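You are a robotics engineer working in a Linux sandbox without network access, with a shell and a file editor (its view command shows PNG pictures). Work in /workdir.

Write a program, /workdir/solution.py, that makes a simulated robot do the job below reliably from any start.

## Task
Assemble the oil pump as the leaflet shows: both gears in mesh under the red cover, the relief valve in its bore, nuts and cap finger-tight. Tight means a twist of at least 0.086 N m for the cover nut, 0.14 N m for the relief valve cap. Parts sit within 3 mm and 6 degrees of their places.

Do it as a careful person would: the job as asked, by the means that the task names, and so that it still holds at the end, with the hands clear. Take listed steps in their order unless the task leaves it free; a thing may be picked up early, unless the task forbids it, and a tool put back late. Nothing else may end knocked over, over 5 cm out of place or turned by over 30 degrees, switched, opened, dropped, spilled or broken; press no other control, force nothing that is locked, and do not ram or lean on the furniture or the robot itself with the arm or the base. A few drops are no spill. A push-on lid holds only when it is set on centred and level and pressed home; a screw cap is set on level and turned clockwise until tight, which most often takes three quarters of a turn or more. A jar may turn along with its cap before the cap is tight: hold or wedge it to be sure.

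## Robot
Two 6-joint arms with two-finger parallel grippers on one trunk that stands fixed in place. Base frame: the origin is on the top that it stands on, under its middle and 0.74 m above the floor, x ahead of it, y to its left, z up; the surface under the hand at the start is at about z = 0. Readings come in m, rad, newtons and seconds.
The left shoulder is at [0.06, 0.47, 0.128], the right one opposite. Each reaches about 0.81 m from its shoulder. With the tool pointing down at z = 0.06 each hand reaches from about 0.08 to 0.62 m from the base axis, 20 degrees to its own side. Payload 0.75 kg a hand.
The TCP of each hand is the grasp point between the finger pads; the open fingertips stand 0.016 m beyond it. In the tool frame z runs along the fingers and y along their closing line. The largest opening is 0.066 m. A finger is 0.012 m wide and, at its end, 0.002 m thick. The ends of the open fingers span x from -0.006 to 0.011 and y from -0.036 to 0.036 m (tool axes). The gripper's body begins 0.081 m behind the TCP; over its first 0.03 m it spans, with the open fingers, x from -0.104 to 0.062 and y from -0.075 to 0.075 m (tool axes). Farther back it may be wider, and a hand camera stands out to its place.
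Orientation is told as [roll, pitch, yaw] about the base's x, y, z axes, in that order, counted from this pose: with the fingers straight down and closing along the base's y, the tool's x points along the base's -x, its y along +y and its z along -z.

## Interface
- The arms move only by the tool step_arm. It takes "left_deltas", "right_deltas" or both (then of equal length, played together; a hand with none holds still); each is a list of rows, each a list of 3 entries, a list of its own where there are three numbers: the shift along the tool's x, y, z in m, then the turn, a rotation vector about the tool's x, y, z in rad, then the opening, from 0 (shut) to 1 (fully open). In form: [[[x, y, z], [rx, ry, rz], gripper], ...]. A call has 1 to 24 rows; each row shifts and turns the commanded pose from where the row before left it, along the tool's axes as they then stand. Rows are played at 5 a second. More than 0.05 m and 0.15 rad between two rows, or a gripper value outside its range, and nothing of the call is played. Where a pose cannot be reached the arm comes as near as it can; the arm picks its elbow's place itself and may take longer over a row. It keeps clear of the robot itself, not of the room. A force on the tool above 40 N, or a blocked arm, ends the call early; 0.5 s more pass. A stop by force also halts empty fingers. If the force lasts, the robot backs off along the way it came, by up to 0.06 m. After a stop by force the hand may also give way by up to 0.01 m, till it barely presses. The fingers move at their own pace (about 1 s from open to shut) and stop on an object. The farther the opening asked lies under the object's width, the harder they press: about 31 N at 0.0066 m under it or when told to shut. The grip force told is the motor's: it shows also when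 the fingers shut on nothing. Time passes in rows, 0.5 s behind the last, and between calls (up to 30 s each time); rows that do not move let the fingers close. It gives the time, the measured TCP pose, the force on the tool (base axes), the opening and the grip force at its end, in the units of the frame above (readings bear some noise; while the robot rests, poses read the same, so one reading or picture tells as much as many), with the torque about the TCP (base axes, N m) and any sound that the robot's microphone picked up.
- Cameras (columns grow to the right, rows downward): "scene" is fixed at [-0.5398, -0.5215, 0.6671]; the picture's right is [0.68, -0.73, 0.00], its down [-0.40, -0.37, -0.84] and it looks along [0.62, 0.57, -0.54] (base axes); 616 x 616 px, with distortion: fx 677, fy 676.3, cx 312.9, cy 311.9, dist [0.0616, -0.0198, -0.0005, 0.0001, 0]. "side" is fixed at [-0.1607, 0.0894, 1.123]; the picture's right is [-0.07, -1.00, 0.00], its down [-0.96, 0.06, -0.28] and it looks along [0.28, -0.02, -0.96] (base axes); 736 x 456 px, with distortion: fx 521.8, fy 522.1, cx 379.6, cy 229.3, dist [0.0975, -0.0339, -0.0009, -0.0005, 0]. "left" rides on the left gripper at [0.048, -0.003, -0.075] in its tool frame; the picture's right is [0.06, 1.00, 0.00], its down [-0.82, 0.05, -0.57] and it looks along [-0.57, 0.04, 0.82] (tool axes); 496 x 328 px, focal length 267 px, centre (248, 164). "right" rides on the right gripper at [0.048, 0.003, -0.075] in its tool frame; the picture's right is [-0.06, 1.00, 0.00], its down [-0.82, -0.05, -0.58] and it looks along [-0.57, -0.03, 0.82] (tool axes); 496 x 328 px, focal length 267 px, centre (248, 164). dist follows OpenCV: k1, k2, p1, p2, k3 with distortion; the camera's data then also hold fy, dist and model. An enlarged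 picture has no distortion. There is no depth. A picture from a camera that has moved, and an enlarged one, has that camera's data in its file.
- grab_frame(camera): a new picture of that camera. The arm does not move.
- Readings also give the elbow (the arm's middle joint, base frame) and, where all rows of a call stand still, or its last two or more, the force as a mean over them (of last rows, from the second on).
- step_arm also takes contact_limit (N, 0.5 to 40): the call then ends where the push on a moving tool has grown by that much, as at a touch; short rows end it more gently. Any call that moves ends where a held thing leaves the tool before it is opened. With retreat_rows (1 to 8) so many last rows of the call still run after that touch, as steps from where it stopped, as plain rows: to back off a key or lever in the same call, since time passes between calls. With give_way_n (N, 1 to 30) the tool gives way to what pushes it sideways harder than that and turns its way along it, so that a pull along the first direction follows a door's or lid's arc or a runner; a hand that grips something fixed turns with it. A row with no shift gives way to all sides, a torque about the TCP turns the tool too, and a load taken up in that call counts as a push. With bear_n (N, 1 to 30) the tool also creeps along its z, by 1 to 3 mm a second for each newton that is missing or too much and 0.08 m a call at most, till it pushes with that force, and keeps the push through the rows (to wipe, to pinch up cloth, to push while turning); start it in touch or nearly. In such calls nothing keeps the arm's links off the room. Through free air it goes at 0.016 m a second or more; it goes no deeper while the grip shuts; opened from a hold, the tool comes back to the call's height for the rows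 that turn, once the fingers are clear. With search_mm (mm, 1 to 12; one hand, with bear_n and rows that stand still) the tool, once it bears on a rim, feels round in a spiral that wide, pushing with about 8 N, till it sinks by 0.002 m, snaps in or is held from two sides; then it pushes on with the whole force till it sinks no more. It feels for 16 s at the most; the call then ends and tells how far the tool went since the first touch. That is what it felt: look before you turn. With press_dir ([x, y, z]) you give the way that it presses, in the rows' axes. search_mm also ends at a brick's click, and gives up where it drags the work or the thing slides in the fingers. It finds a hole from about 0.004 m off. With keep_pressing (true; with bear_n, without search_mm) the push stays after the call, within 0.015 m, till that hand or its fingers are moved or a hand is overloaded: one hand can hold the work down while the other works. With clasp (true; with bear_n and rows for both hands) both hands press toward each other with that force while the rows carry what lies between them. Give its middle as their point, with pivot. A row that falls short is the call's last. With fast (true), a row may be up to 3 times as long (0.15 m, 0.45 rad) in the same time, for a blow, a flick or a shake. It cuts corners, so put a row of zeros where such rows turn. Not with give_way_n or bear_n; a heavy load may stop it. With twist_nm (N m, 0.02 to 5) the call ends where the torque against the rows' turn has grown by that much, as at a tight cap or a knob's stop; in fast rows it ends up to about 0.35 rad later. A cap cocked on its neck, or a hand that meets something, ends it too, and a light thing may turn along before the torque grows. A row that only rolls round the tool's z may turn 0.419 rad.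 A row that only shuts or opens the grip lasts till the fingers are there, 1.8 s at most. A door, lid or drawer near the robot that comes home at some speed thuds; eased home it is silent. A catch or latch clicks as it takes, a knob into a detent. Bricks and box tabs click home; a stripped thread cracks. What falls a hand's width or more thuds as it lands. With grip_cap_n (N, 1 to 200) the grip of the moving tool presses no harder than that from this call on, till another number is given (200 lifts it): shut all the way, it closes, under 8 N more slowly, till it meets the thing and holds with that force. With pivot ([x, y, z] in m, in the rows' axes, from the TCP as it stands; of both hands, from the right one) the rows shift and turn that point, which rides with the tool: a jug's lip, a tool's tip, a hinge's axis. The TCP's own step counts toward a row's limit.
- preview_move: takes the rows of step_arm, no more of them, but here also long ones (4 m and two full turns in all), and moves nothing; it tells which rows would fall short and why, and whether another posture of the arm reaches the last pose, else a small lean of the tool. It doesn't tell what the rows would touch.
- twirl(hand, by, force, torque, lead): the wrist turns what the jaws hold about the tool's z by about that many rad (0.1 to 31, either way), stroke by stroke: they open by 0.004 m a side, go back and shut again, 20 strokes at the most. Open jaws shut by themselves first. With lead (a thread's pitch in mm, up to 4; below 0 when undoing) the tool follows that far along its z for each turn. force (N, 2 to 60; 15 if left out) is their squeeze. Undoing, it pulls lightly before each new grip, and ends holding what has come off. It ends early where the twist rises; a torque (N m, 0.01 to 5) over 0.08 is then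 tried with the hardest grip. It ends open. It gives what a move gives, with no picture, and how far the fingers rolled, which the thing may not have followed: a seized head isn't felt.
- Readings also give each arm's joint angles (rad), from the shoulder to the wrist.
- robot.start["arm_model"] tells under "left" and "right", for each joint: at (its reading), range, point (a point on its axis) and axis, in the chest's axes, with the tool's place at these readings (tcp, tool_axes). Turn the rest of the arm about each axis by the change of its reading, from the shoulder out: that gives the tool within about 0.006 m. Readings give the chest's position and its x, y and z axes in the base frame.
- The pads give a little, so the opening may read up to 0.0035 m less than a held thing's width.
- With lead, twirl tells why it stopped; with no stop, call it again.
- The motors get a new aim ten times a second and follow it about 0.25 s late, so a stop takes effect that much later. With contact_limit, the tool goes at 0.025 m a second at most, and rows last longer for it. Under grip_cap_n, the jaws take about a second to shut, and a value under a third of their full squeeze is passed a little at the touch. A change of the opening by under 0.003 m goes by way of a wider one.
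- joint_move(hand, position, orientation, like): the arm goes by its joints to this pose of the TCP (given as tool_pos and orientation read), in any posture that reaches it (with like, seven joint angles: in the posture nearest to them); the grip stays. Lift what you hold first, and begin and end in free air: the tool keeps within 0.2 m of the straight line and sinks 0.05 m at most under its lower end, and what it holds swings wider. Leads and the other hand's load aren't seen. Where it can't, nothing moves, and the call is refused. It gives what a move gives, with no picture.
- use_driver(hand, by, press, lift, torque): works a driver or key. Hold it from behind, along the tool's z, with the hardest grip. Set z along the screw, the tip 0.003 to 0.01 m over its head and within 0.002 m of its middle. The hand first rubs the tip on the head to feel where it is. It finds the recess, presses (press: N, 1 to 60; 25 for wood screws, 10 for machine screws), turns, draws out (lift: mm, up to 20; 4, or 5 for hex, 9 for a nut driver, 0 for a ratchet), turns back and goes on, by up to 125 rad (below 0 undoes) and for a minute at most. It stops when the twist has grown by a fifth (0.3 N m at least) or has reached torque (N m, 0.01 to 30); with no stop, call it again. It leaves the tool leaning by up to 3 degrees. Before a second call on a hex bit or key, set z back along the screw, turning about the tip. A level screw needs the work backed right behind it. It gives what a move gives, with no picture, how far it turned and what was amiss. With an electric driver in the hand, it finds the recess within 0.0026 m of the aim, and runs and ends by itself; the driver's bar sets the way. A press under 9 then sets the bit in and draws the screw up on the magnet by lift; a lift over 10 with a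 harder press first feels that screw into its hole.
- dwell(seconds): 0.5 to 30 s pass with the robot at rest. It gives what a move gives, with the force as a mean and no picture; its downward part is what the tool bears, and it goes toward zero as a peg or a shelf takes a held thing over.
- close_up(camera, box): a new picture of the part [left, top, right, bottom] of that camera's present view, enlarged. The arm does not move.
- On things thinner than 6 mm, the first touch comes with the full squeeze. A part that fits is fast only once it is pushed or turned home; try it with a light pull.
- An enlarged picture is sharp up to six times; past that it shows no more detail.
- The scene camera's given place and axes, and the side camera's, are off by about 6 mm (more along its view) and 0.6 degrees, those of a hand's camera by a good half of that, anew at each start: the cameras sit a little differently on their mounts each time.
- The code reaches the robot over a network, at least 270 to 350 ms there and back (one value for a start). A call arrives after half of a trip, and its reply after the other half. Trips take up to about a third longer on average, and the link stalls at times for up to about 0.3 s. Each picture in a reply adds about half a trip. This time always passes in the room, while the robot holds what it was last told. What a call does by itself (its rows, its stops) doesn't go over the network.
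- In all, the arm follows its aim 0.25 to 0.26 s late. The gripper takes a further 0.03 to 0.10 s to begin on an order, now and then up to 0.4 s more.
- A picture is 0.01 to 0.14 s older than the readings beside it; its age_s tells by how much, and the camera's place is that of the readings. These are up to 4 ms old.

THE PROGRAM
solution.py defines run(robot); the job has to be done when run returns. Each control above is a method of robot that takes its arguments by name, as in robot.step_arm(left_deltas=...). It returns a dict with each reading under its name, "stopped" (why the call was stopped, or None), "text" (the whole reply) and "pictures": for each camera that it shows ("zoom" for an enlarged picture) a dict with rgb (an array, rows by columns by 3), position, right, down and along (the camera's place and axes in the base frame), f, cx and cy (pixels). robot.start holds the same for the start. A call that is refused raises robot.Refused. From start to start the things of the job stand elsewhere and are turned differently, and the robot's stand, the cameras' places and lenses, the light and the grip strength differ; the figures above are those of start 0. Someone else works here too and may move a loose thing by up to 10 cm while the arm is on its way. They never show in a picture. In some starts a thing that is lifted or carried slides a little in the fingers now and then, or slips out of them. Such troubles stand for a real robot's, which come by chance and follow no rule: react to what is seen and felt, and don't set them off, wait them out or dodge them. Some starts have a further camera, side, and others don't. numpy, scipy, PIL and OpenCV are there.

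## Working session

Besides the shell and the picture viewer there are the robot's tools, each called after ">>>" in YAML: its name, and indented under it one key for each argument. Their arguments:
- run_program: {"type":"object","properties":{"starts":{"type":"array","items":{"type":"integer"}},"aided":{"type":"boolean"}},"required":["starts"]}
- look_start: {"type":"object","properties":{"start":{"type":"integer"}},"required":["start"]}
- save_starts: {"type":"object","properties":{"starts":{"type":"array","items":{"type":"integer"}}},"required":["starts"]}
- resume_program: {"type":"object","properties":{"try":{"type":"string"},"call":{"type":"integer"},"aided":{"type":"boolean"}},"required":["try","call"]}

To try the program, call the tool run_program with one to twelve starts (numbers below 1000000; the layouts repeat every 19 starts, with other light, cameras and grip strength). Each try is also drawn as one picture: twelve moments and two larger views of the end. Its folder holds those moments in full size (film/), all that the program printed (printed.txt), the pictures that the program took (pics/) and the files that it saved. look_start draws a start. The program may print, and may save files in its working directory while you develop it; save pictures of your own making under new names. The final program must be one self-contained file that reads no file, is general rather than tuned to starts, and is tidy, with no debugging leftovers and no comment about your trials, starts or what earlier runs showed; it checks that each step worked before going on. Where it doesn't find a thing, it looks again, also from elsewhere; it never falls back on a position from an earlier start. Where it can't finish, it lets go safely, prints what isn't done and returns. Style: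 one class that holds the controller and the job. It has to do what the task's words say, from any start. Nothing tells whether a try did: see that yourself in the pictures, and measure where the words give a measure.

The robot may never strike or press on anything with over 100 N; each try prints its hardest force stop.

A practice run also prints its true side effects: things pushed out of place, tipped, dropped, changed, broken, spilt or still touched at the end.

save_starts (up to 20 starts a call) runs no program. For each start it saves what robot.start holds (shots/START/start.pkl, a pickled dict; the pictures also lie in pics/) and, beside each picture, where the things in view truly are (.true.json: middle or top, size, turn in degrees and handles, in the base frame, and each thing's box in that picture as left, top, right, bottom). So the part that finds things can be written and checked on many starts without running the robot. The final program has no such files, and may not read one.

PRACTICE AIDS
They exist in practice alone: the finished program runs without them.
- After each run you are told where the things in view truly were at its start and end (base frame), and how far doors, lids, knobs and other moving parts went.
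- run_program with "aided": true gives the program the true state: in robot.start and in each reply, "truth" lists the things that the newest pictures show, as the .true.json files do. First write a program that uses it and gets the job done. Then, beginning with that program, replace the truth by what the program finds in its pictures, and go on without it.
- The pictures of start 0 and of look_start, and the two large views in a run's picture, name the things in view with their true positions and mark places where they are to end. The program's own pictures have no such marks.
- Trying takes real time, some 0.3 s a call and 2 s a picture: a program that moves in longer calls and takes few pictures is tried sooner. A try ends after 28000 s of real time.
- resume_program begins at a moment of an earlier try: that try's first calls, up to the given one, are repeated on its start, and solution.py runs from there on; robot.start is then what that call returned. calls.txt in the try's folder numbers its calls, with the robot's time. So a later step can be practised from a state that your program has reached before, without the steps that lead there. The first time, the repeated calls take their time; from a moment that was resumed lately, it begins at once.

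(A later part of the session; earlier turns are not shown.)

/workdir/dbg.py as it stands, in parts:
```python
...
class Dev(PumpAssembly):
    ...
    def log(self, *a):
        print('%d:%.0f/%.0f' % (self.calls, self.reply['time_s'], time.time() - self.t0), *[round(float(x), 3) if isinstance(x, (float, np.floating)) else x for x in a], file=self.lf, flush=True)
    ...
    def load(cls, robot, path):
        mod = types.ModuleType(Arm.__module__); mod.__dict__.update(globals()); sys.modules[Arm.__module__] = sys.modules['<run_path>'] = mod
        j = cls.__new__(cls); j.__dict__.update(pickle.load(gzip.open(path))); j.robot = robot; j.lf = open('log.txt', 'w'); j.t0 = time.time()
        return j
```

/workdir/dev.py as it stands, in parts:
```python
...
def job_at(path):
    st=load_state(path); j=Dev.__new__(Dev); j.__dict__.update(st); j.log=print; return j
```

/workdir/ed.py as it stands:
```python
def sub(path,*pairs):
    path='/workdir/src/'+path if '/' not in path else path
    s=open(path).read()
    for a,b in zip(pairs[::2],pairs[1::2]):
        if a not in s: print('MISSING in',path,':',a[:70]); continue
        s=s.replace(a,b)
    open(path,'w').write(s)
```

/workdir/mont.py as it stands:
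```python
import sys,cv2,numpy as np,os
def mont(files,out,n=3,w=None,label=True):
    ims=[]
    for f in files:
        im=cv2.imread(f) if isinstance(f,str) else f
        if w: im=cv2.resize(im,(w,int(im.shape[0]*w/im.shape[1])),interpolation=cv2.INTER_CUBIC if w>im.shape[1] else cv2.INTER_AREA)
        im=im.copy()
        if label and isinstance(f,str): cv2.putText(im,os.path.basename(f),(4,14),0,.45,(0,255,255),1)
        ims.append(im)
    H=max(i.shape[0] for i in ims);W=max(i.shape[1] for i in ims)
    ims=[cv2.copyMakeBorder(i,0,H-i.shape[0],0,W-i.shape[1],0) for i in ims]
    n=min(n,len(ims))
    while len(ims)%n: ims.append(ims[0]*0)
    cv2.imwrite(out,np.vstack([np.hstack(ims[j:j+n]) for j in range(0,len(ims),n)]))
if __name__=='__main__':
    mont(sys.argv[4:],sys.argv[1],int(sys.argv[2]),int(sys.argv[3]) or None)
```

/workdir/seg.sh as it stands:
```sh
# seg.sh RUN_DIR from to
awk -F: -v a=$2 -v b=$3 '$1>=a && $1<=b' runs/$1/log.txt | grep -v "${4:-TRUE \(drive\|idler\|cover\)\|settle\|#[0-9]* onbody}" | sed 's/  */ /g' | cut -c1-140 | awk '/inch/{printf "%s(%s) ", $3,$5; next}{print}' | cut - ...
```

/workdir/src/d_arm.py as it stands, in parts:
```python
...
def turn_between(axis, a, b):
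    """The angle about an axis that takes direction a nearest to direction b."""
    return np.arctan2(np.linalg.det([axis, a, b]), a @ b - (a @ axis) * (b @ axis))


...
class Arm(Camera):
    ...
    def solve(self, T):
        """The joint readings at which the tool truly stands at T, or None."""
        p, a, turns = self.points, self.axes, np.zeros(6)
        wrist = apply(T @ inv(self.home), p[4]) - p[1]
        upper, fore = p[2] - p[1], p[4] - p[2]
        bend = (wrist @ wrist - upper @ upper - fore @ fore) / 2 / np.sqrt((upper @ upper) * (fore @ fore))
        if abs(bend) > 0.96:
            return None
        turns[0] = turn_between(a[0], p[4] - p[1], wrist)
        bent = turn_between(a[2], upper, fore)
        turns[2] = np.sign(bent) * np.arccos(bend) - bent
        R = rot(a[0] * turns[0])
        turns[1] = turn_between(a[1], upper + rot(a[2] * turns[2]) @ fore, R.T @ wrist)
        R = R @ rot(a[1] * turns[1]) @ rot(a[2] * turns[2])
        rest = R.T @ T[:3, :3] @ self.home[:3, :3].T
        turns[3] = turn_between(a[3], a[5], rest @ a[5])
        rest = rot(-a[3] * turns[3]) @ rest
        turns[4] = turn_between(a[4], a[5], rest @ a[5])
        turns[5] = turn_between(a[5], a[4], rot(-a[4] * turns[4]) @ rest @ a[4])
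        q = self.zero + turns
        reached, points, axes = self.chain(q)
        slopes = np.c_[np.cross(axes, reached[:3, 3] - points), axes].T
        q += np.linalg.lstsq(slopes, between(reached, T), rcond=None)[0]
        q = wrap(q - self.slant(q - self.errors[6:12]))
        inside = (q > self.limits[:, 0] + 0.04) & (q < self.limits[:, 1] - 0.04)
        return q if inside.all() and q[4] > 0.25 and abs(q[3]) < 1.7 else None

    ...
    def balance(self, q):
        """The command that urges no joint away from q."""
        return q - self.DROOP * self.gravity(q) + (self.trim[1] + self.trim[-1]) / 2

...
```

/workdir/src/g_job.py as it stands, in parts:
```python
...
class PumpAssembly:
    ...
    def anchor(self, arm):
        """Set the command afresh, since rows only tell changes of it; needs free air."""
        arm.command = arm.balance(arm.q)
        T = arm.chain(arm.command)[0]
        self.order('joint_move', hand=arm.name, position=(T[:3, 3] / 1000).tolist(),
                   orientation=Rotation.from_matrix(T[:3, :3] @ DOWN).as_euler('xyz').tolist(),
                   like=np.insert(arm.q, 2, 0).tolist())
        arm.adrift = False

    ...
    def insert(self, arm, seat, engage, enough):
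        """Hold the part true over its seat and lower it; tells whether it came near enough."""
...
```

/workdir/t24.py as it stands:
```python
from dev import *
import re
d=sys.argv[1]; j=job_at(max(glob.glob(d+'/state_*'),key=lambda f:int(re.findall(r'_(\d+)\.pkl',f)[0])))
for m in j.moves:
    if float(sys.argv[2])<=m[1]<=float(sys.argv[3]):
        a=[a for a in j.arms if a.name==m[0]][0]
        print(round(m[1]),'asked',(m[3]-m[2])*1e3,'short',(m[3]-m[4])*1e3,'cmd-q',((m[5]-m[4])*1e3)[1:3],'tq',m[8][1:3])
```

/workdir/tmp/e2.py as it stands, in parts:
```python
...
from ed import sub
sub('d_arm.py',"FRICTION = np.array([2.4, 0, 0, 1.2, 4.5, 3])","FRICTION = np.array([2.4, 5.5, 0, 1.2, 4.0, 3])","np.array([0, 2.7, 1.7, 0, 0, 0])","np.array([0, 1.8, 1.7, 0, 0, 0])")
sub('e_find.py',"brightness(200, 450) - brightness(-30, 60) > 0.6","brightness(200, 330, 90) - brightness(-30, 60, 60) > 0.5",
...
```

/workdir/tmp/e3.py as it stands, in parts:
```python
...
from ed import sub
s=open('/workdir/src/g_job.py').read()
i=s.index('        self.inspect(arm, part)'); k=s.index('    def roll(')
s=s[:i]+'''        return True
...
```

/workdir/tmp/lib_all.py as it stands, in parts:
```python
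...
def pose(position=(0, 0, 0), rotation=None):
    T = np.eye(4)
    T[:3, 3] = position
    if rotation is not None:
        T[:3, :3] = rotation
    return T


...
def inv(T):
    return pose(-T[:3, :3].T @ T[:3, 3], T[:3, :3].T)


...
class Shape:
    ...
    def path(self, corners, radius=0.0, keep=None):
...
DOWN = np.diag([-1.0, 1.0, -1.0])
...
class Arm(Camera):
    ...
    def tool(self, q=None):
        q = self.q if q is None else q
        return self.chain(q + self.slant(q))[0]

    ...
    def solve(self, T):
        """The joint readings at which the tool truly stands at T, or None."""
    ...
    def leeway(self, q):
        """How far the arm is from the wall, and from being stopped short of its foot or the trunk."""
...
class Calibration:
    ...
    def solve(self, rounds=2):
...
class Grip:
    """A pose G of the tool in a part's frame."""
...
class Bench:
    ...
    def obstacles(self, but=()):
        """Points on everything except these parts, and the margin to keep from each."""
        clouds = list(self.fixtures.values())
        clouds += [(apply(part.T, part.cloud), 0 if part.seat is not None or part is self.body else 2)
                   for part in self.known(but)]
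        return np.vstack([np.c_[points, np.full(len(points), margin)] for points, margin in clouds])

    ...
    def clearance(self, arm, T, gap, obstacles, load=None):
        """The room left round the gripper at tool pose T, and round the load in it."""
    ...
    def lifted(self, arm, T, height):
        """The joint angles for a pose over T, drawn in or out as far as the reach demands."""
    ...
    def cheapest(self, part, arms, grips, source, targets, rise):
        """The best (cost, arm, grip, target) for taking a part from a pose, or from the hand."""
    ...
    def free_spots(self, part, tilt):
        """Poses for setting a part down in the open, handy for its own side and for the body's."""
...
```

>>> run_program:
  starts: [19,23,24,25,26,28,29,30,32,35,36,37]
  aided: true

```text
start 19: the program ran to its end; ended at 1336 s after 656 calls; force stops 1, the hardest at 44 N; side effects: none; picture: runs/027_start19/film.png
truly, at the start (base frame, m): oil pump body middle [0.149, -0.045, 0.039], turned 102.0 degrees; drive gear middle [0.022, 0.153, 0.035], turned -53.0 degrees; idler gear middle [0.085, 0.231, 0.025], turned 46.0 degrees; pump cover middle [0.136, 0.121, 0.013], turned -46.0 degrees; relief plunger middle [0.048, -0.053, 0.018], turned 72.0 degrees; relief spring middle [0.148, -0.169, 0.014], turned 110.0 degrees; cover nut middle [0.16, -0.221, 0.006], turned 169.0 degrees; cover nut middle [0.317, -0.23, 0.006], turned -13.0 degrees; relief valve cap middle [0.047, -0.245, 0.017], turned 1.0 degrees; duct tape middle [0.5, -0.45, 0.024], turned -78.0 degrees; leaflet middle [0.423, 0.072, 0.133], turned -98.0 degrees
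truly, at the end (base frame, m): oil pump body middle [0.149, -0.045, 0.039], turned 102.0 degrees; drive gear middle [0.164, -0.06, 0.047], turned 83.0 degrees; idler gear middle [0.157, -0.026, 0.037], turned 102.0 degrees; pump cover middle [0.16, -0.043, 0.061], turned 102.0 degrees; relief plunger middle [0.111, -0.053, 0.052], turned 123.0 degrees; relief spring middle [0.144, -0.114, 0.014], turned -177.0 degrees; cover nut middle [0.17, -0.091, 0.075], turned 149.0 degrees; cover nut middle [0.151, 0.005, 0.075], turned -63.0 degrees; relief valve cap middle [0.111, -0.053, 0.071], turned -94.0 degrees; duct tape middle [0.5, -0.45, 0.024], turned -78.0 degrees; leaflet middle [0.423, 0.072, 0.133], turned -98.0 degrees
finished

start 23: the program ran to its end; ended at 1305 s after 766 calls; force stops 0; side effects: none; picture: runs/027_start23/film.png
truly, at the start (base frame, m): oil pump body middle [0.152, -0.289, 0.039], turned -172.0 degrees; drive gear middle [0.159, 0.113, 0.035], turned 33.0 degrees; idler gear middle [0.297, 0.398, 0.025], turned -116.0 degrees; pump cover middle [0.053, 0.256, 0.013], turned 173.0 degrees; relief plunger middle [0.112, 0.061, 0.018], turned -175.0 degrees; relief spring middle [0.302, -0.248, 0.014], turned -60.0 degrees; cover nut middle [0.006, -0.136, 0.006], turned 123.0 degrees; cover nut middle [0.214, -0.011, 0.006], turned 26.0 degrees; relief valve cap middle [0.13, -0.073, 0.017], turned 128.0 degrees; leaflet middle [0.435, 0.082, 0.133], turned -108.0 degrees; duct tape middle [0.5, -0.35, 0.024], turned -78.0 degrees
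truly, at the end (base frame, m): oil pump body middle [0.152, -0.289, 0.039], turned -172.0 degrees; drive gear middle [0.168, -0.274, 0.047], turned 84.0 degrees; idler gear middle [0.133, -0.28, 0.037], turned 166.0 degrees; pump cover middle [0.151, -0.277, 0.061], turned -172.0 degrees; relief plunger middle [0.158, -0.327, 0.052], turned 119.0 degrees; relief spring middle [0.078, -0.09, 0.006], turned 0.0 degrees; cover nut middle [0.127, -0.235, 0.008], turned 154.0 degrees; cover nut middle [0.102, -0.284, 0.075], turned -98.0 degrees; relief valve cap middle [0.158, -0.327, 0.071], turned 143.0 degrees; duct tape middle [0.5, -0.35, 0.024], turned -78.0 degrees; leaflet middle [0.435, 0.082, 0.133], turned -108.0 degrees
finished

start 24: the program ran to its end; ended at 1425 s after 669 calls; force stops 0; side effects: none; picture: runs/027_start24/film.png
truly, at the start (base frame, m): oil pump body middle [0.181, 0.042, 0.039], turned -132.0 degrees; drive gear middle [0.188, 0.178, 0.035], turned -6.0 degrees; idler gear middle [0.003, 0.226, 0.025], turned 106.0 degrees; pump cover middle [0.101, 0.254, 0.013], turned 74.0 degrees; relief plunger middle [0.118, -0.206, 0.018], turned 131.0 degrees; relief spring middle [0.033, -0.115, 0.014], turned 91.0 degrees; cover nut middle [0.225, -0.075, 0.006], turned 115.0 degrees; cover nut middle [0.068, -0.33, 0.006], turned 70.0 degrees; relief valve cap middle [0.126, -0.101, 0.017], turned 77.0 degrees; leaflet middle [0.436, 0.095, 0.133], turned -89.0 degrees; duct tape middle [0.5, -0.35, 0.024], turned -78.0 degrees
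truly, at the end (base frame, m): oil pump body middle [0.182, 0.04, 0.039], turned -133.0 degrees; drive gear middle [0.185, 0.06, 0.047], turned 62.0 degrees; idler gear middle [0.161, 0.035, 0.037], turned 11.0 degrees; pump cover middle [0.173, 0.047, 0.061], turned -133.0 degrees; relief plunger middle [0.167, -0.182, 0.007], turned 69.0 degrees; relief spring middle [0.211, 0.014, 0.048], turned 131.0 degrees; cover nut middle [0.207, 0.083, 0.075], turned 121.0 degrees; cover nut middle [0.14, 0.012, 0.075], turned 62.0 degrees; relief valve cap middle [0.21, 0.013, 0.071], turned 167.0 degrees; duct tape middle [0.5, -0.35, 0.024], turned -78.0 degrees; leaflet middle [0.438, 0.095, 0.133], turned -89.0 degrees
finished

start 25: the program ran to its end; ended at 923 s after 487 calls; force stops 0; side effects: none; picture: runs/027_start25/film.png
truly, at the start (base frame, m): oil pump body middle [0.133, -0.113, 0.039], turned 90.0 degrees; drive gear middle [0.087, 0.053, 0.035], turned -175.0 degrees; idler gear middle [0.218, 0.064, 0.025], turned -129.0 degrees; pump cover middle [0.096, 0.268, 0.013], turned -115.0 degrees; relief plunger middle [0.212, -0.437, 0.018], turned 139.0 degrees; relief spring middle [0.105, -0.251, 0.014], turned 21.0 degrees; cover nut middle [0.021, -0.313, 0.006], turned 177.0 degrees; cover nut middle [0.109, -0.21, 0.006], turned 121.0 degrees; relief valve cap middle [0.231, -0.026, 0.017], turned -76.0 degrees; duct tape middle [0.5, -0.45, 0.024], turned -78.0 degrees
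truly, at the end (base frame, m): oil pump body middle [0.132, -0.111, 0.039], turned 91.0 degrees; drive gear middle [0.145, -0.128, 0.047], turned -133.0 degrees; idler gear middle [0.144, -0.093, 0.037], turned 45.0 degrees; pump cover middle [0.144, -0.11, 0.061], turned 92.0 degrees; relief plunger middle [0.234, -0.302, 0.018], turned 133.0 degrees; relief spring middle [0.095, -0.201, 0.006], turned -67.0 degrees; cover nut middle [0.143, -0.061, 0.075], turned 1.0 degrees; cover nut middle [0.145, -0.159, 0.075], turned 136.0 degrees; relief valve cap middle [0.094, -0.111, 0.071], turned 16.0 degrees; duct tape middle [0.5, -0.45, 0.024], turned -78.0 degrees
finished

start 26: the program ran to its end; ended at 1210 s after 609 calls; force stops 0; side effects: none; picture: runs/027_start26/film.png
truly, at the start (base frame, m): oil pump body middle [0.124, 0.108, 0.039], turned -84.0 degrees; drive gear middle [0.103, -0.03, 0.035], turned -17.0 degrees; idler gear middle [0.249, 0.239, 0.025], turned 165.0 degrees; pump cover middle [0.046, 0.316, 0.013], turned -1.0 degrees; relief plunger middle [0.32, -0.282, 0.018], turned -134.0 degrees; relief spring middle [0.297, 0.083, 0.014], turned 173.0 degrees; cover nut middle [0.142, -0.159, 0.006], turned -72.0 degrees; cover nut middle [0.183, -0.017, 0.006], turned 153.0 degrees; relief valve cap middle [0.233, -0.088, 0.017], turned -20.0 degrees; leaflet middle [0.432, 0.009, 0.133], turned -93.0 degrees; duct tape middle [0.5, -0.35, 0.024], turned -78.0 degrees
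truly, at the end (base frame, m): oil pump body middle [0.124, 0.108, 0.039], turned -84.0 degrees; drive gear middle [0.111, 0.124, 0.047], turned 19.0 degrees; idler gear middle [0.114, 0.089, 0.037], turned -61.0 degrees; pump cover middle [0.112, 0.107, 0.061], turned -85.0 degrees; relief plunger middle [0.345, -0.259, 0.018], turned -132.0 degrees; relief spring middle [0.256, 0.101, 0.006], turned -134.0 degrees; cover nut middle [0.14, -0.008, 0.008], turned 45.0 degrees; cover nut middle [0.117, 0.057, 0.075], turned -115.0 degrees; relief valve cap middle [0.162, 0.111, 0.071], turned 22.0 degrees; duct tape middle [0.5, -0.35, 0.024], turned -78.0 degrees
finished

start 28: the program ran to its end; ended at 1502 s after 757 calls; force stops 0; side effects: none; picture: runs/027_start28/film.png
truly, at the start (base frame, m): oil pump body middle [0.052, -0.165, 0.039], turned 16.0 degrees; drive gear middle [0.25, 0.159, 0.035], turned -86.0 degrees; idler gear middle [0.14, 0.105, 0.025], turned -156.0 degrees; pump cover middle [0.139, 0.334, 0.013], turned 96.0 degrees; relief plunger middle [0.163, -0.27, 0.018], turned -125.0 degrees; relief spring middle [0.026, -0.307, 0.014], turned -66.0 degrees; cover nut middle [0.217, -0.024, 0.006], turned 146.0 degrees; cover nut middle [0.228, -0.092, 0.006], turned -35.0 degrees; relief valve cap middle [0.158, -0.051, 0.017], turned -8.0 degrees; duct tape middle [0.5, -0.35, 0.024], turned -78.0 degrees; leaflet middle [0.438, -0.025, 0.133], turned -95.0 degrees
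truly, at the end (base frame, m): oil pump body middle [0.052, -0.161, 0.039], turned 16.0 degrees; drive gear middle [0.039, -0.177, 0.047], turned -70.0 degrees; idler gear middle [0.073, -0.167, 0.037], turned 86.0 degrees; pump cover middle [0.056, -0.172, 0.061], turned 16.0 degrees; relief plunger middle [0.151, -0.161, 0.007], turned 152.0 degrees; relief spring middle [0.221, -0.238, 0.006], turned 149.0 degrees; cover nut middle [0.103, -0.158, 0.075], turned -119.0 degrees; cover nut middle [0.009, -0.186, 0.075], turned 146.0 degrees; relief valve cap middle [0.042, -0.124, 0.071], turned -44.0 degrees; duct tape middle [0.5, -0.35, 0.024], turned -78.0 degrees
finished

start 29: the program ran to its end; ended at 1214 s after 597 calls; force stops 0; side effects: none; picture: runs/027_start29/film.png
truly, at the start (base frame, m): oil pump body middle [0.172, 0.052, 0.039], turned -84.0 degrees; drive gear middle [0.111, 0.313, 0.02], turned 88.0 degrees; idler gear middle [0.313, 0.318, 0.025], turned 16.0 degrees; pump cover middle [0.079, 0.215, 0.013], turned 165.0 degrees; relief plunger middle [0.028, -0.277, 0.018], turned -177.0 degrees; relief spring middle [0.207, -0.072, 0.014], turned -75.0 degrees; cover nut middle [0.052, -0.096, 0.006], turned 31.0 degrees; cover nut middle [0.157, -0.234, 0.006], turned -33.0 degrees; relief valve cap middle [0.109, -0.349, 0.017], turned 127.0 degrees; leaflet middle [0.382, -0.086, 0.133], turned -89.0 degrees; duct tape middle [0.5, -0.4, 0.024], turned -78.0 degrees
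truly, at the end (base frame, m): oil pump body middle [0.172, 0.052, 0.039], turned -84.0 degrees; drive gear middle [0.102, 0.322, 0.02], turned -79.0 degrees; idler gear middle [0.163, 0.034, 0.037], turned 114.0 degrees; pump cover middle [0.161, 0.051, 0.061], turned -84.0 degrees; relief plunger middle [0.047, -0.07, 0.007], turned 114.0 degrees; relief spring middle [0.081, 0.06, 0.006], turned 28.0 degrees; cover nut middle [0.156, 0.099, 0.075], turned -9.0 degrees; cover nut middle [0.166, 0.002, 0.075], turned 21.0 degrees; relief valve cap middle [0.211, 0.056, 0.071], turned -84.0 degrees; duct tape middle [0.5, -0.4, 0.024], turned -78.0 degrees; leaflet middle [0.382, -0.086, 0.133], turned -89.0 degrees
finished

start 30: the program ran to its end; ended at 1194 s after 711 calls; force stops 0; side effects: none; picture: runs/027_start30/film.png
truly, at the start (base frame, m): oil pump body middle [0.203, -0.097, 0.039], turned -161.0 degrees; drive gear middle [0.279, 0.298, 0.035], turned 143.0 degrees; idler gear middle [0.203, 0.023, 0.025], turned 164.0 degrees; pump cover middle [0.04, 0.247, 0.013], turned 92.0 degrees; relief plunger middle [0.107, 0.082, 0.018], turned -33.0 degrees; relief spring middle [0.174, -0.326, 0.014], turned 67.0 degrees; cover nut middle [0.172, -0.228, 0.006], turned 131.0 degrees; cover nut middle [0.096, -0.2, 0.006], turned 173.0 degrees; relief valve cap middle [0.016, -0.151, 0.017], turned 121.0 degrees; duct tape middle [0.5, -0.45, 0.024], turned -78.0 degrees
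truly, at the end (base frame, m): oil pump body middle [0.203, -0.097, 0.039], turned -161.0 degrees; drive gear middle [0.215, -0.081, 0.047], turned -41.0 degrees; idler gear middle [0.182, -0.092, 0.037], turned 133.0 degrees; pump cover middle [0.199, -0.087, 0.061], turned -162.0 degrees; relief plunger middle [0.093, 0.058, 0.007], turned 180.0 degrees; relief spring middle [0.215, -0.133, 0.048], turned 110.0 degrees; cover nut middle [0.057, -0.055, 0.006], turned 165.0 degrees; cover nut middle [0.152, -0.103, 0.075], turned 154.0 degrees; relief valve cap middle [0.215, -0.134, 0.071], turned 154.0 degrees; duct tape middle [0.5, -0.45, 0.024], turned -78.0 degrees; leaflet middle [0.444, -0.047, 0.133], turned -104.0 degrees
finished

start 32: the program ran to its end; ended at 946 s after 539 calls; force stops 0; side effects: none; picture: runs/027_start32/film.png
truly, at the start (base frame, m): oil pump body middle [0.224, -0.1, 0.039], turned 79.0 degrees; drive gear middle [0.074, -0.065, 0.035], turned 68.0 degrees; idler gear middle [0.267, 0.253, 0.025], turned -91.0 degrees; pump cover middle [0.032, 0.268, 0.013], turned -39.0 degrees; relief plunger middle [0.105, -0.329, 0.018], turned 62.0 degrees; relief spring middle [0.214, -0.339, 0.014], turned -39.0 degrees; cover nut middle [0.265, -0.236, 0.006], turned 64.0 degrees; cover nut middle [0.004, -0.285, 0.006], turned 52.0 degrees; relief valve cap middle [0.111, -0.194, 0.017], turned -174.0 degrees; leaflet middle [0.431, -0.05, 0.133], turned -94.0 degrees; duct tape middle [0.5, -0.45, 0.024], turned -78.0 degrees
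truly, at the end (base frame, m): oil pump body middle [0.223, -0.099, 0.039], turned 78.0 degrees; drive gear middle [0.231, -0.118, 0.047], turned 167.0 degrees; idler gear middle [0.238, -0.084, 0.037], turned 151.0 degrees; pump cover middle [0.235, -0.101, 0.061], turned 79.0 degrees; relief plunger middle [0.186, -0.091, 0.052], turned -143.0 degrees; relief spring middle [0.186, -0.091, 0.062], turned -73.0 degrees; cover nut middle [0.244, -0.053, 0.075], turned -86.0 degrees; cover nut middle [0.225, -0.149, 0.075], turned 3.0 degrees; relief valve cap middle [0.186, -0.091, 0.071], turned 64.0 degrees; duct tape middle [0.5, -0.45, 0.024], turned -78.0 degrees; leaflet middle [0.431, -0.05, 0.133], turned -94.0 degrees
finished

start 35: the program ran to its end; ended at 1344 s after 842 calls; force stops 0; side effects: none; picture: runs/027_start35/film.png
truly, at the start (base frame, m): oil pump body middle [0.147, -0.063, 0.039], turned 174.0 degrees; drive gear middle [0.028, -0.13, 0.035], turned -3.0 degrees; idler gear middle [0.22, -0.378, 0.025], turned 162.0 degrees; pump cover middle [0.217, -0.2, 0.013], turned 15.0 degrees; relief plunger middle [0.289, 0.049, 0.018], turned 157.0 degrees; relief spring middle [0.019, 0.075, 0.014], turned 88.0 degrees; cover nut middle [0.115, 0.102, 0.006], turned -16.0 degrees; cover nut middle [0.174, 0.275, 0.006], turned -115.0 degrees; relief valve cap middle [0.168, 0.148, 0.017], turned 9.0 degrees; door lever middle [0.511, -0.672, 0.281], turned to -0.0 degrees (shut 0.0, open 40.0)
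truly, at the end (base frame, m): oil pump body middle [0.147, -0.063, 0.039], turned 174.0 degrees; drive gear middle [0.165, -0.054, 0.047], turned 69.0 degrees; idler gear middle [0.131, -0.05, 0.037], turned -99.0 degrees; pump cover middle [0.148, -0.052, 0.061], turned 175.0 degrees; relief plunger middle [0.143, -0.101, 0.052], turned 24.0 degrees; relief spring middle [0.142, -0.101, 0.062], turned 102.0 degrees; cover nut middle [0.197, -0.057, 0.075], turned 114.0 degrees; cover nut middle [0.202, 0.083, 0.008], turned -120.0 degrees; relief valve cap middle [0.143, -0.101, 0.071], turned 129.0 degrees; door lever middle [0.511, -0.672, 0.281], turned to -0.0 degrees (shut 0.0, open 40.0)
truly, parts that move: door lever turns from 0 (shut) to 40 (open) degrees: -0 at the start, -0 to -0 on the way, -0 at the end; door turns from 0 (shut) to 100 (open) degrees: 0 at the start, 0 to 0 on the way, 0 at the end
finished

start 36: the program ran to its end; ended at 13 s after 19 calls; force stops 0; side effects: none; picture: runs/027_start36/film.png
truly, at the start (base frame, m): oil pump body middle [0.121, -0.161, 0.039], turned 156.0 degrees; drive gear middle [0.098, 0.16, 0.018], turned -96.0 degrees; idler gear middle [0.157, 0.283, 0.025], turned 51.0 degrees; pump cover middle [0.048, 0.21, 0.013], turned -116.0 degrees; relief plunger middle [0.202, -0.018, 0.018], turned 38.0 degrees; relief spring middle [0.081, 0.051, 0.014], turned -156.0 degrees; cover nut middle [0.234, -0.239, 0.006], turned -1.0 degrees; cover nut middle [0.201, -0.408, 0.006], turned 93.0 degrees; relief valve cap middle [0.213, -0.305, 0.017], turned -87.0 degrees; leaflet middle [0.391, -0.085, 0.133], turned -100.0 degrees; duct tape middle [0.5, -0.45, 0.024],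 turned -78.0 degrees
truly, at the end (base frame, m): oil pump body middle [0.121, -0.161, 0.039], turned 156.0 degrees; drive gear middle [0.098, 0.16, 0.018], turned -96.0 degrees; idler gear middle [0.157, 0.283, 0.025], turned 51.0 degrees; pump cover middle [0.048, 0.21, 0.013], turned -116.0 degrees; relief plunger middle [0.202, -0.018, 0.018], turned 38.0 degrees; relief spring middle [0.081, 0.051, 0.014], turned -156.0 degrees; cover nut middle [0.234, -0.239, 0.006], turned -1.0 degrees; cover nut middle [0.201, -0.408, 0.006], turned 93.0 degrees; relief valve cap middle [0.213, -0.305, 0.017], turned -87.0 degrees; leaflet middle [0.391, -0.085, 0.133], turned -100.0 degrees; duct tape middle [0.5, -0.45, 0.024], turned -78.0 degrees
IndexError('tuple index out of range')

start 37: the program ran to its end; ended at 3377 s after 1555 calls; force stops 0; side effects: none; picture: runs/027_start37/film.png
truly, at the start (base frame, m): oil pump body middle [0.236, 0.107, 0.039], turned 83.0 degrees; drive gear middle [0.107, -0.017, 0.035], turned 92.0 degrees; idler gear middle [0.221, 0.411, 0.025], turned -96.0 degrees; pump cover middle [0.049, 0.327, 0.013], turned 33.0 degrees; relief plunger middle [0.135, -0.1, 0.018], turned 71.0 degrees; relief spring middle [-0.001, -0.163, 0.014], turned 48.0 degrees; cover nut middle [0.241, -0.292, 0.006], turned 48.0 degrees; cover nut middle [0.089, -0.251, 0.006], turned 167.0 degrees; relief valve cap middle [0.116, -0.341, 0.017], turned 83.0 degrees; leaflet middle [0.416, 0.158, 0.133], turned -90.0 degrees; duct tape middle [0.5, -0.35, 0.024], turned -78.0 degrees
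truly, at the end (base frame, m): oil pump body middle [0.236, 0.106, 0.039], turned 83.0 degrees; drive gear middle [0.245, 0.087, 0.047], turned -171.0 degrees; idler gear middle [0.249, 0.122, 0.037], turned 104.0 degrees; pump cover middle [0.247, 0.104, 0.061], turned 83.0 degrees; relief plunger middle [0.176, -0.041, 0.007], turned 141.0 degrees; relief spring middle [0.127, -0.059, 0.006], turned 95.0 degrees; cover nut middle [0.253, 0.153, 0.075], turned 38.0 degrees; cover nut middle [0.241, 0.056, 0.075], turned -97.0 degrees; relief valve cap middle [0.078, 0.12, 0.017], turned -151.0 degrees; duct tape middle [0.5, -0.35, 0.024], turned -78.0 degrees; leaflet middle [0.416, 0.158, 0.133], turned -90.0 degrees
finished
```

```bash
cd /workdir; cat > dr.py <<'E'
import sys,glob,re,collections
for d in sorted(glob.glob('runs/%s_*'%sys.argv[1])):
    S=collections.Counter(); ind=None; land=None; ok=[]
    for l in open(d+'/log.txt'):
        p=l.split()
        if 'INDUCED' in l: ind=p[2]; n0=p[0].split(':')[0]; land=None
        if ind and land is None and 'TRUE '+ind in l: land=re.sub(' +',' ',l[l.index('['):].strip())
        if 'SETBACK' in l and 'induced' not in l: S[' '.join(p[2:])[:48]]+=1
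        if 'FAILED' in l: print(d[5:],p[2],n0 if ind else '-',p[0].split(':')[0],land,dict(S)); S=None
        if 'STATE DONE' in l:
            if S is not None: ok.append('%s:%s%s'%(p[3][:3],land.split()[-1] if ind and land else '-','(%d)'%sum(S.values()) if S else ''))
            S=collections.Counter(); ind=None
    print('   ',d[5:],'ok',*ok)
E
python3 dr.py 027; grep -v TRUE runs/027_start36/log.txt | cut -c1-150 | head -14; grep -h WALL runs/027_*/log.txt | cut -d' ' -f5 | tr '\n' ' '
```

```text
027_start19 spring 583 598 [ 130. -131. -2.] 143.0 90 {'there is no room to set the spring down': 13}
    027_start19 ok dri:90(3) idl:0(5) cov:0 nut:0 nut:0 plu:90(1) cap:0
027_start23 nut 353 519 [ 31. -139. -2.] 146.0 106 {'there is no room to set the nut down': 6}
027_start23 spring 606 713 [ 293. -234. 0.] 32.0 90 {'the spring was not where it had been': 1, 'there is no room to set the spring down': 9}
    027_start23 ok dri:90 idl:90(1) cov:0 nut:0(1) plu:0 cap:0
027_start24 plunger 437 473 [ 155. -182. -2.] 72.0 90 {'there is no room to set the plunger down': 13}
    027_start24 ok dri:111(2) idl:45 cov:0 nut:0 nut:- spr:90(5) cap:-
027_start25 plunger 319 334 [ 233. -297. -3.] -172.0 90 {'there is no room to set the plunger down': 13}
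027_start25 spring 349 367 [ 89. -203. -1.] -69.0 90 {'there is no room to set the spring down': 13}
    027_start25 ok dri:0 idl:0 cov:0 nut:0 nut:0 cap:90(1)
027_start26 nut 351 432 [137. -97. -5.] -19.0 98 {'there is no room to set the nut down': 10}
027_start26 plunger 447 471 [ 339. -266. 0.] 153.0 90 {'there is no room for the fingers round the plung': 1, 'there is no room to set the plunger down': 12}
027_start26 spring 493 570 [293. 71. -2.] -131.0 90 {'a pose is out of the reach of the left arm': 1, 'there is no room to set the spring down': 10}
    027_start26 ok dri:90(2) idl:46 cov:0 nut:0(1) cap:-
027_start28 plunger 395 418 [ 147. -167. -3.] 153.0 90 {'there is no room for the fingers round the plung': 1, 'there is no room to set the plunger down': 12}
027_start28 spring 433 706 [ 18. -242. -2.] 164.0 90 {}
    027_start28 ok dri:90(1) idl:134 cov:0 nut:0 nut:0 cap:0
027_start29 drive - 61 None {'the left arm fell short': 1, 'the left arm has no clear way': 13}
027_start29 plunger 290 370 [ 56. -285. -1.] -102.0 90 {'the plunger was not where it had been': 2, 'no hand can take the plunger': 10}
027_start29 spring 385 529 [236. -27. -2.] -84.0 90 {'there is no room for the fingers round the sprin': 3, 'the spring was not where it had been': 1, 'there is no room to set the spring down': 5}
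    027_start29 ok idl:0 cov:0 nut:0 nut:0 cap:0
027_start30 nut 262 351 [ 169. -198. -2.] -80.0 106 {'there is no room to set the nut down': 10}
027_start30 plunger 367 626 [92. 50. -3.] -52.0 90 {'the plunger was not where it had been': 1, 'the plunger has left the fingers': 1}
    027_start30 ok dri:0 idl:- cov:0 nut:0 spr:0 cap:-
    027_start32 ok dri:90 idl:46 cov:0 nut:0 nut:0 plu:90 spr:- cap:0
027_start35 nut 212 475 [128. 248. -2.] -75.0 106 {'the nut was not where it had been': 1}
    027_start35 ok dri:- idl:134 cov:0 nut:0 plu:90 spr:0 cap:0
027_start36 cv2.imwrite('fail_%d.jpg'%self.calls,self.close_up(self.watchers[0],np.eye(4),((-50,400),(-350,350),(0,))).rgb[:,:,::-1]) - self.log('FAILED',a[0].kind,e); None {'the left arm has no clear way': 14}
    027_start36 ok
027_start37 plunger 1130 1145 [196. -16. -1.] 135.0 90 {'there is no room to set the plunger down': 13}
027_start37 spring 1166 1270 [ -9. -140. -2.] 21.0 90 {'there is no room for the fingers round the sprin': 3, 'there is no room to set the spring down': 7}
027_start37 cap 1294 1552 [ 78. -289. 0.] 29.0 180 {'the cap was not where it had been': 1}
    027_start37 ok dri:46 idl:69(4) cov:0 nut:0 nut:0
1:0/3 LEAFLET side 0.846 [395.02 -85.52   1.36] -99.975
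1:0/3 fingers 0.957
2:2/4 SETBACK the left arm has no clear way
3:2/5 LEAFLET side 0.0 [401.67 -87.06   0.08] -99.479
4:2/7 LEAFLET scene 0.898 [ 384.04 -110.6     8.15] -99.335
4:2/7 fingers 0.955
4:2/7 SETBACK the left arm has no clear way
5:2/9 LEAFLET side 0.721 [396.95 -84.91  -1.98] -99.81
5:2/9 fingers 0.955
5:2/9 SETBACK the left arm has no clear way
6:2/10 LEAFLET side 0.801 [395.15 -85.52   1.36] -99.848
6:2/11 fingers 0.955
6:2/11 SETBACK the left arm has no clear way
7:2/14 LEAFLET side 1.0 [398.97 -86.77   0.05] -99.003
0.358 0.798 0.27 0.736 0.27 0.701 0.317 0.768 0.322 0.753 0.275 0.767 0.294 0.705 0.335 0.775 0.32 0.755 0.783 0.247 0.338 0.726 
```

```bash
cd /workdir && cat > t28.py <<'E'
from dev import *
for f in ['runs/027_start36/state_19.pkl.gz','runs/027_start29/state_61.pkl.gz']:
    j=job_at(f); a=j.arms[0]; ob=j.bench.obstacles([a.held]); print(a.q,a.tool()[:3,3],a.held,a.gap)
    q=a.solve(pose(a.base + (270, 0, 170), DOWN))
    for x in np.linspace(a.q,q,8): print('  ',a.tool(x)[:3,3],round(a.leeway(x),1),round(j.bench.clearance(a,a.tool(x),a.gap,ob,a.held),1))
    for h in (35,75,120,190):
        x=j.bench.lifted(a,a.tool(),h)
        if x is not None: print(h,[(round(a.leeway(y)),round(j.bench.clearance(a,a.tool(y),a.gap,ob,a.held))) for y in np.linspace(a.q,x,8)])
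E
python3 t28.py; sh seg.sh 027_start29 44 61 'TRUE \(idler\|cover\|body\|nut\|cap\|plunger\|spring\)\|left \[\|right \[' 22; grep -B8 "force on the tool" runs/027_start19/log.txt | grep -v TRUE | cut -c1-170; python3 - <<'E'
import glob,pickle
print([(d.split('/')[1],[round(x*1000) for x in s['left_tool_pos']],round(s['left_elbow'][1]*1000),round(s['right_elbow'][1]*1000)) for d in glob.glob('shots/*/start.pkl') for s in [pickle.load(open(d,'rb'))] if s['left_tool_pos'][1]<.3])
E
```

```text
[1.12 0.88 0.18 0.   2.1  1.12] [289.79  -4.   219.65] None 66.0
44:116/152 travel left 4 [ 63.49 276.33 78.11] [ 0.35 2.56 -0.25 0.1 -0.17 -0.16]
45:116/159 #22 look_drive share 0.609 686 T [152.85 311.6 20.37] yaw -91.4 tilt 91.0 lm None
46:121/161 settle 1 [ 1.01 0.95 -0.46 0.25 -0.28 -0.39]
47:121/166 #23 look_drive share 0.77 734 T [152.65 311.79 19.78] yaw -92.6 tilt 90.1 lm None
48:127/169 SETBACK the left arm fell short
50:131/176 PLAN drive inf None None True
50:131/179 PLAN drive inf None None False
50:131/181 PLAN drive 133.138 left 50.0 False
52:140/187 travel left 4 [ 76.27 279.52 79.28] [ 0.33 1.39 -1.96 0.64 -0.44 -0.08]
53:140/188 #24 look_drive share 0.805 718 T [153.26 311.75 19.77] yaw -92.4 tilt 90.0 lm None
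54:143/189 settle 1 [-0.35 1.3 -0.74 0.41 -0.18 -0.05]
55:143/191 #25 look_drive share 0.773 643 T [153.59 311.8 19.79] yaw -92.6 tilt 90.1 lm None
57:147/194 settle 2 [ 0.5 0.43 0.14 0.36 -0.23 0.02]
58:149/196 gap 12.2 force 33.4
59:149/196 TRUE drive [112. 313. -8.] 89.0 90
59:149/197 hold change [ 0.13 -0.1 -0.2 -0.23 1.1 -0.51] gap 12.2
59:149/197 #26 held_drive share 0.82 406 T [153.37 311.66 19.82] yaw -91.1 tilt 89.5 lm None
61:151/199 TRUE drive [105. 307. 11.] 89.0 90
61:151/199 hold change [-0.19 0.04 0.05 -0.29 -0.2 0.13] gap 12.2
61:151/199 #27 held_drive share 0.796 401 T [146.44 306.57 39.41] yaw -91.2 tilt 89.4 lm None
61:151/200 PUT DOWN drive 44 [67.76 38.8 3.67]
61:151/265 SETBACK the left arm has no clear way
262:667/1399 #75 found_idler share 0.815 585 T [107.19 155.9    0.11] yaw 4.1 tilt 0.0 lm 16
262:667/1399 found by left [0.26 0.82 0.62 1.95]
262:667/1399 SETBACK the idler was not where it had been
262:667/1401 PLAN idler 17.617 left 0.0 True
263:675/1405 travel left 4 [106.47 153.   110.52] [-1.12 -0.8   0.6  -0.13  0.23 -0.05]
264:675/1407 #76 look_idler share 0.831 526 T [102.79 155.41   0.24] yaw 3.9 tilt 0.0 lm 17
265:678/1408 settle 1 [ 0.42  1.27  0.27 -0.02 -0.16 -0.09]
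266:678/1410 #77 look_idler share 0.778 487 T [103.14 155.66   0.  ] yaw 2.5 tilt 0.0 lm 18
270:685/1416 SETBACK the left arm was stopped: stopped in row 3 (left hand): the force on the tool passed its limit at 44 N (the readings are from after the stop); the co
[('3', [351, 50, 223], 283, -438), ('777777', [331, 127, 225], 360, -374), ('8', [326, 138, 226], 370, -373), ('5', [339, 103, 225], 338, -418), ('100000', [353, 35, 223], 259, -451), ('2', [290, 13, 223], 266, -427), ('250001', [331, 128, 224], 361, -412), ('65', [340, 102, 260], 330, -356), ('654321', [335, 117, 224], 350, -421), ('2003', [328, 135, 225], 367, -388), ('99999', [290, 7, 223], 256, -445), ('900001', [291, -6, 205], 222, -486), ('1502', [290, -2, 223], 237, -462), ('7', [322, 148, 225], 379, -372), ('333333', [338, 105, 225], 340, -392), ('54321', [290, -3, 222], 234, -471), ('10', [290, 9, 223], 260, -467), ('18', [341, 97, 246], 328, -417), ('15', [275, 224, 301], 442, -249), ('4242', [341, 99, 225], 334, -380), ('12', [318, 157, 266], 383, -371), ('16', [340, 99, 257], 327, -409), ('999999', [290, 23, 262], 247, -460), ('4', [290, -4, 223], 231, -449), ('40', [290, 17, 223], 271, -439)]Traceback (most recent call last):
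  File "/workdir/t28.py", line 5, in <module>
    for x in np.linspace(a.q,q,8): print('  ',a.tool(x)[:3,3],round(a.leeway(x),1),round(j.bench.clearance(a,a.tool(x),a.gap,ob,a.held),1))
             ~~~~~~~~~~~^^^^^^^^^
    delta = np.subtract(stop, start, dtype=type(dt))
TypeError: unsupported operand type(s) for -: 'NoneType' and 'float'
```

```bash
cd /workdir && cat > tmp/e5.py <<'E'
import sys; sys.path.insert(0,'/workdir')
from ed import sub
sub('d_arm.py','''        bent = turn_between(a[2], upper, fore)
        turns[2] = np.sign(bent) * np.arccos(bend) - bent
''','''        turns[2] = np.arccos(bend) - turn_between(a[2], upper, fore)
''')
sub('g_job.py','''        """Set the command afresh, since rows only tell changes of it; needs free air."""
        arm.command = arm.balance(arm.q)
''','''        """Set the command afresh, since rows only tell changes of it, and bend a stretched elbow."""
        arm.command = arm.balance(arm.q + max(0.5 - arm.q[2], 0) * np.array([0, -0.52, 1, 0, -0.48, 0]))
''','like=np.insert(arm.q, 2, 0)','like=np.insert(arm.command, 2, 0)')
E
python3 tmp/e5.py; sed -n 48p runs/027_start29/calls.txt | cut -c1-200; python3 t24.py runs/027_start29 120 128; cat > t28.py <<'E'
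from dev import *
j=job_at('runs/027_start29/state_61.pkl.gz'); a=j.arms[0]; ob=j.bench.obstacles([a.held]); print(a.q,a.tool()[:3,3],a.held,a.gap)
m=[m for m in j.moves if 126<m[1]<128][0]; print(m[2:6])
part=a.held
for tilt in (0,44,90):
    c,_,_,T=j.bench.cheapest(part,[a],[Grip(inv(a.hold),a.width)],None,j.bench.free_spots(part,tilt),35)
    if T is None: continue
    q=j.bench.lifted(a,T@inv(a.hold),15); print(tilt,c,q,T[:3,3])
    for x in np.linspace(a.q,q,8): print('  ',a.tool(x)[:3,3],round(a.leeway(x),1),round(j.bench.clearance(a,a.tool(x),a.gap,ob,a.held),1))
    for e in (a.q,q):
      for h in (35,75,120,190):
        x=j.bench.lifted(a,a.tool(e),h)
        if x is not None: print(h,x,[(round(a.leeway(y)),round(j.bench.clearance(a,a.tool(y),a.gap,ob,a.held))) for y in np.linspace(e,x,6)])
    break
E
python3 t28.py; sh seg.sh 027_start19 200 275 'TRUE \(drive\|cover\|body\|nut\|cap\|plunger\|spring\)\|settle\|hold\|found by\|lower' 60 | cut -c1-110
```

```text
48 127.4 s step_arm
121 asked [ -47.43   54.42  114.26  -50.17 -125.21  -34.33] short [ 2.13  1.96  4.43 -5.86 -0.95  0.19] cmd-q [0.68 7.44] tq [3.62 1.72]
127 asked [ 178.46 -498.52  361.21 -168.68 -313.54  442.19] short [ 36.86 -80.97  52.65 -31.69 -33.89  74.34] cmd-q [-93.1   57.76] tq [1.43 2.5 ]
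[ 1.78  0.06  2.39 -0.36  1.43  1.79] [100.06 301.96  48.31] <dev.Part object at 0x7f66cecfcad0> 12.200000000000001
(array([ 1.82,  0.12,  2.33, -0.33,  1.46, -1.31]), array([ 2.  , -0.37,  2.69, -0.5 ,  1.15, -0.86]), array([ 1.96, -0.29,  2.64, -0.47,  1.18, -0.94]), array([ 2.  , -0.39,  2.7 , -0.5 ,  1.15, -0.86]))
44 17.052118592245876 [ 1.91  0.24  2.24 -1.37  0.95  0.06] [67.76 38.8   3.67]
   [100.06 301.96  48.31] 7.1 20.2
   [113.18 269.95  45.37] 44.7 13.9
   [121.13 235.77  44.54] 81.0 2.4
   [123.39 200.46  45.36] 83.9 -5.4
   [119.69 165.1   47.29] 53.5 4.2
   [110.03 130.79  49.79] 39.3 -0.4
   [94.7 98.6 52.3] 37.4 9.0
   [74.22 69.49 54.27] 40.9 0.8
35 [ 1.78 -0.04  2.35 -0.36  1.56  1.73] [(7, 20), (8, 25), (9, 29), (12, 33), (15, 38), (18, 40)]
75 [ 1.78 -0.13  2.29 -0.36  1.7   1.67] [(7, 20), (11, 29), (17, 38), (27, 40), (38, 40), (49, 40)]
120 [ 1.78 -0.21  2.2  -0.37  1.85  1.6 ] [(7, 20), (16, 33), (31, 39), (49, 40), (63, 40), (47, 40)]
190 [ 1.78 -0.28  2.03 -0.41  2.08  1.49] [(7, 20), (27, 38), (57, 40), (67, 40), (46, 40), (25, 40)]
35 [ 1.91  0.14  2.22 -1.28  0.97 -0.09] [(41, 1), (42, 1), (43, 1), (44, 2), (46, 1), (47, 4)]
75 [ 1.91  0.05  2.18 -1.19  1.02 -0.25] [(41, 1), (42, 1), (44, 2), (47, 10), (51, 16), (55, 19)]
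120 [ 1.91 -0.04  2.1  -1.09  1.07 -0.42] [(41, 1), (42, 1), (45, 10), (50, 16), (56, 20), (58, 20)]
190 [ 1.91 -0.12  1.95 -0.98  1.19 -0.66] [(41, 1), (40, 4), (45, 13), (44, 13), (46, 11), (56, 16)]
207:510/1150 #67 found_plunger share 0.618 186 T [149.12 242.93 6.69] yaw 48.5 tilt 89.9 lm None
222:572/1234 travel left 4 [330. 470. 170.] [ 1. -0.32 -0.2 0.05 0.32 0.08]
224:579/1238 travel right 4 [125.99 -95.77 230. ] [-2.22 0.15 0.25 0.12 0.13 0.45]
225:579/1240 #68 look_body share 0.873 1302 T [160.71 -45.7 -0.06] yaw 101.6 tilt 0.0 lm 6
226:579/1241 #69 look_cover share 0.906 689 T [137.87 118.04 -0.03] yaw -46.4 tilt 0.0 lm 0
229:579/1256 #70 found_idler share 0.809 670 T [103.18 175.8 0.26] yaw 3.3 tilt 0.0 lm 14
229:579/1257 PLAN idler 17.483 left 0.0 True
231:597/1263 travel right 4 [ 330. -470. 170.] [-0.44 -1.72 -1.43 0.09 0.3 0.04]
232:603/1266 travel left 4 [104.27 173.01 110.66] [-2.09 -1.28 0.97 -0.42 0.57 -0.16]
233:603/1268 #71 lost_idler share 0.271 517 T [101.66 176.88 -9.73] yaw 7.3 tilt 2.7 lm 14
233:603/1268 SEARCH idler
253:650/1371 travel left 4 [277.96 158.72 230. ] [ 0.14 -0.28 0.03 -0.05 -0.11 -0.18]
254:650/1372 #72 look_cover share 0.873 679 T [137.77 116.93 -0.13] yaw -46.8 tilt 0.0 lm 0
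257:650/1385 #73 found_idler share 0.841 665 T [ 91.25 159.46 0.19] yaw 3.7 tilt 0.0 lm 15
257:650/1385 SETBACK the idler was not where it had been
257:650/1386 PLAN idler 17.526 left 0.0 True
259:667/1392 travel left 4 [ 92.36 156.67 110.6 ] [ 0.27 0.29 -1.6 0.27 0. 0.24]
260:667/1394 #74 lost_idler share 0.171 551 T [ 88.07 166.21 -7.13] yaw -9.1 tilt 2.3 lm 15
260:667/1394 SEARCH idler
262:667/1399 #75 found_idler share 0.815 585 T [107.19 155.9 0.11] yaw 4.1 tilt 0.0 lm 16
262:667/1399 SETBACK the idler was not where it had been
262:667/1401 PLAN idler 17.617 left 0.0 True
263:675/1405 travel left 4 [106.47 153. 110.52] [-1.12 -0.8 0.6 -0.13 0.23 -0.05]
264:675/1407 #76 look_idler share 0.831 526 T [102.79 155.41 0.24] yaw 3.9 tilt 0.0 lm 17
266:678/1410 #77 look_idler share 0.778 487 T [103.14 155.66 0. ] yaw 2.5 tilt 0.0 lm 18
270:685/1416 SETBACK the left arm was stopped: stopped in row 3 (left hand): the force on the tool passed its 
273:690/1420 PLAN idler 18.163 left 0.0 True
275:695/1424 travel left 4 [105.64 154.01 110.4 ] [-2.26 -2.28 2.58 -1.13 -0.05 -0.28]
```

```bash
cd /workdir; grep "TRUE idler" runs/027_start19/log.txt | sed 's/  */ /g' | head -14; sh seg.sh 027_start19 150 207 'TRUE\|settle\|hold\|found by\|lower\|look_' 30 | cut -c1-110; python3 mont.py tmp/m.png 4 400 runs/027_start19/v06[67]_*.jpg runs/027_start19/v07[013467]_*.jpg
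```

```text
1:0/3 TRUE idler [ 85. 231. 0.] 46.0 0
189:496/1087 TRUE idler [ 86. 231. 0.] 46.0 0
191:499/1089 TRUE idler [ 86. 232. 24.] 46.0 0
197:510/1097 TRUE idler [101. 162. 14.] 41.0 0
276:695/1424 TRUE idler [ 41. 216. 0.] -79.0 90
296:729/1470 TRUE idler [ 41. 216. 0.] -78.0 90
298:735/1480 TRUE idler [ 23. 212. -10.] -79.0 45
303:747/1498 TRUE idler [ 71. 292. -16.] -26.0 134
315:775/1530 TRUE idler [ 72. 292. -16.] -26.0 133
317:777/1533 TRUE idler [ 82. 297. 4.] -25.0 134
320:786/1543 TRUE idler [155. -22. 60.] 102.0 179
324:791/1549 TRUE idler [157. -27. 42.] 102.0 180
340:813/1572 TRUE idler [157. -26. 12.] 103.0 180
491:1049/1811 TRUE idler [157. -26. 12.] 102.0 180
150:431/1023 travel left 4 [330. 470. 170.] [-0.67 0.22 -0.94 -0.11 0.06 0.09]
152:438/1027 travel right 4 [240.61 -36.27 129.89] [-0.42 1.43 -0.91 0.23 -0.07 -0.09]
157:445/1037 gap 12.2 force 21.8
158:445/1038 #55 held_drive share 0.716 483 T [237.51 -40.66 0.49] yaw -0.4 tilt 0.2 lm None
160:447/1040 #56 held_drive share 0.73 481 T [236.42 -41.67 23.22] yaw -0.2 tilt 0.6 lm None
161:450/1043 travel right 4 [163.98 -60.22 114.38] [-0.72 -0.78 2.1 0.22 -0.1 -0.1 ]
162:450/1044 #57 held_drive share 0.744 481 T [164.26 -63.12 58.78] yaw 11.4 tilt 0.1 lm None
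165:453/1047 #59 held_drive share 0.766 482 T [163.18 -63.28 38.9 ] yaw 11.9 tilt 0.1 lm None
175:468/1059 SHORT drive 0.015
180:473/1067 on body [ 0.3 0.5 0.57 0.63 -0.27 -0.07] 0.748
180:473/1067 #62 onbody_drive share 0.748 606 T [163.48 -63.38 12.52] yaw 11.5 tilt 0.7 lm None
180:473/1067 STATE DONE drive cpu 219.156
180:473/1067 left [ 0.11 -2.81 1.37 0.14 -0.04 -0.01] [-0.22 -0.15 0.15 2.96 -1.39 -0.78 0. 0.02 -0.1 -0.34 -0
180:473/1067 right [-5.36 -3.09 2.3 0.3 -0.08 0.18] [ 0.88 0.26 0.13 -4.73 0.65 -2.51 0. 0.03 -0.02 0.28 -0.07
180:473/1070 PLAN idler 17.589 left 0.0 True
182:484/1076 travel right 4 [ 330. -470. 170.] [ 0.4 0.13 -0.54 -0.03 -0.06 -0.24]
183:489/1079 travel left 4 [112.11 240.54 110.4 ] [-0.51 0.02 0.26 -0.19 -0.06 -0.39]
188:496/1086 gap 12.2 force 22.1
189:496/1087 #65 held_idler share 0.827 422 T [ 89.33 228.21 -0.26] yaw 10.3 tilt 0.1 lm None
191:499/1090 #66 held_idler share 0.848 401 T [ 89.37 228.99 23. ] yaw 10.3 tilt 0.3 lm None
193:505/1094 INDUCED idler 113.916 [115.95 104.66 123.57] 0.0
193:505/1094 SETBACK induced drop
196:510/1097 SEARCH idler
207:510/1150 #67 found_plunger share 0.618 186 T [149.12 242.93 6.69] yaw 48.5 tilt 89.9 lm None
```

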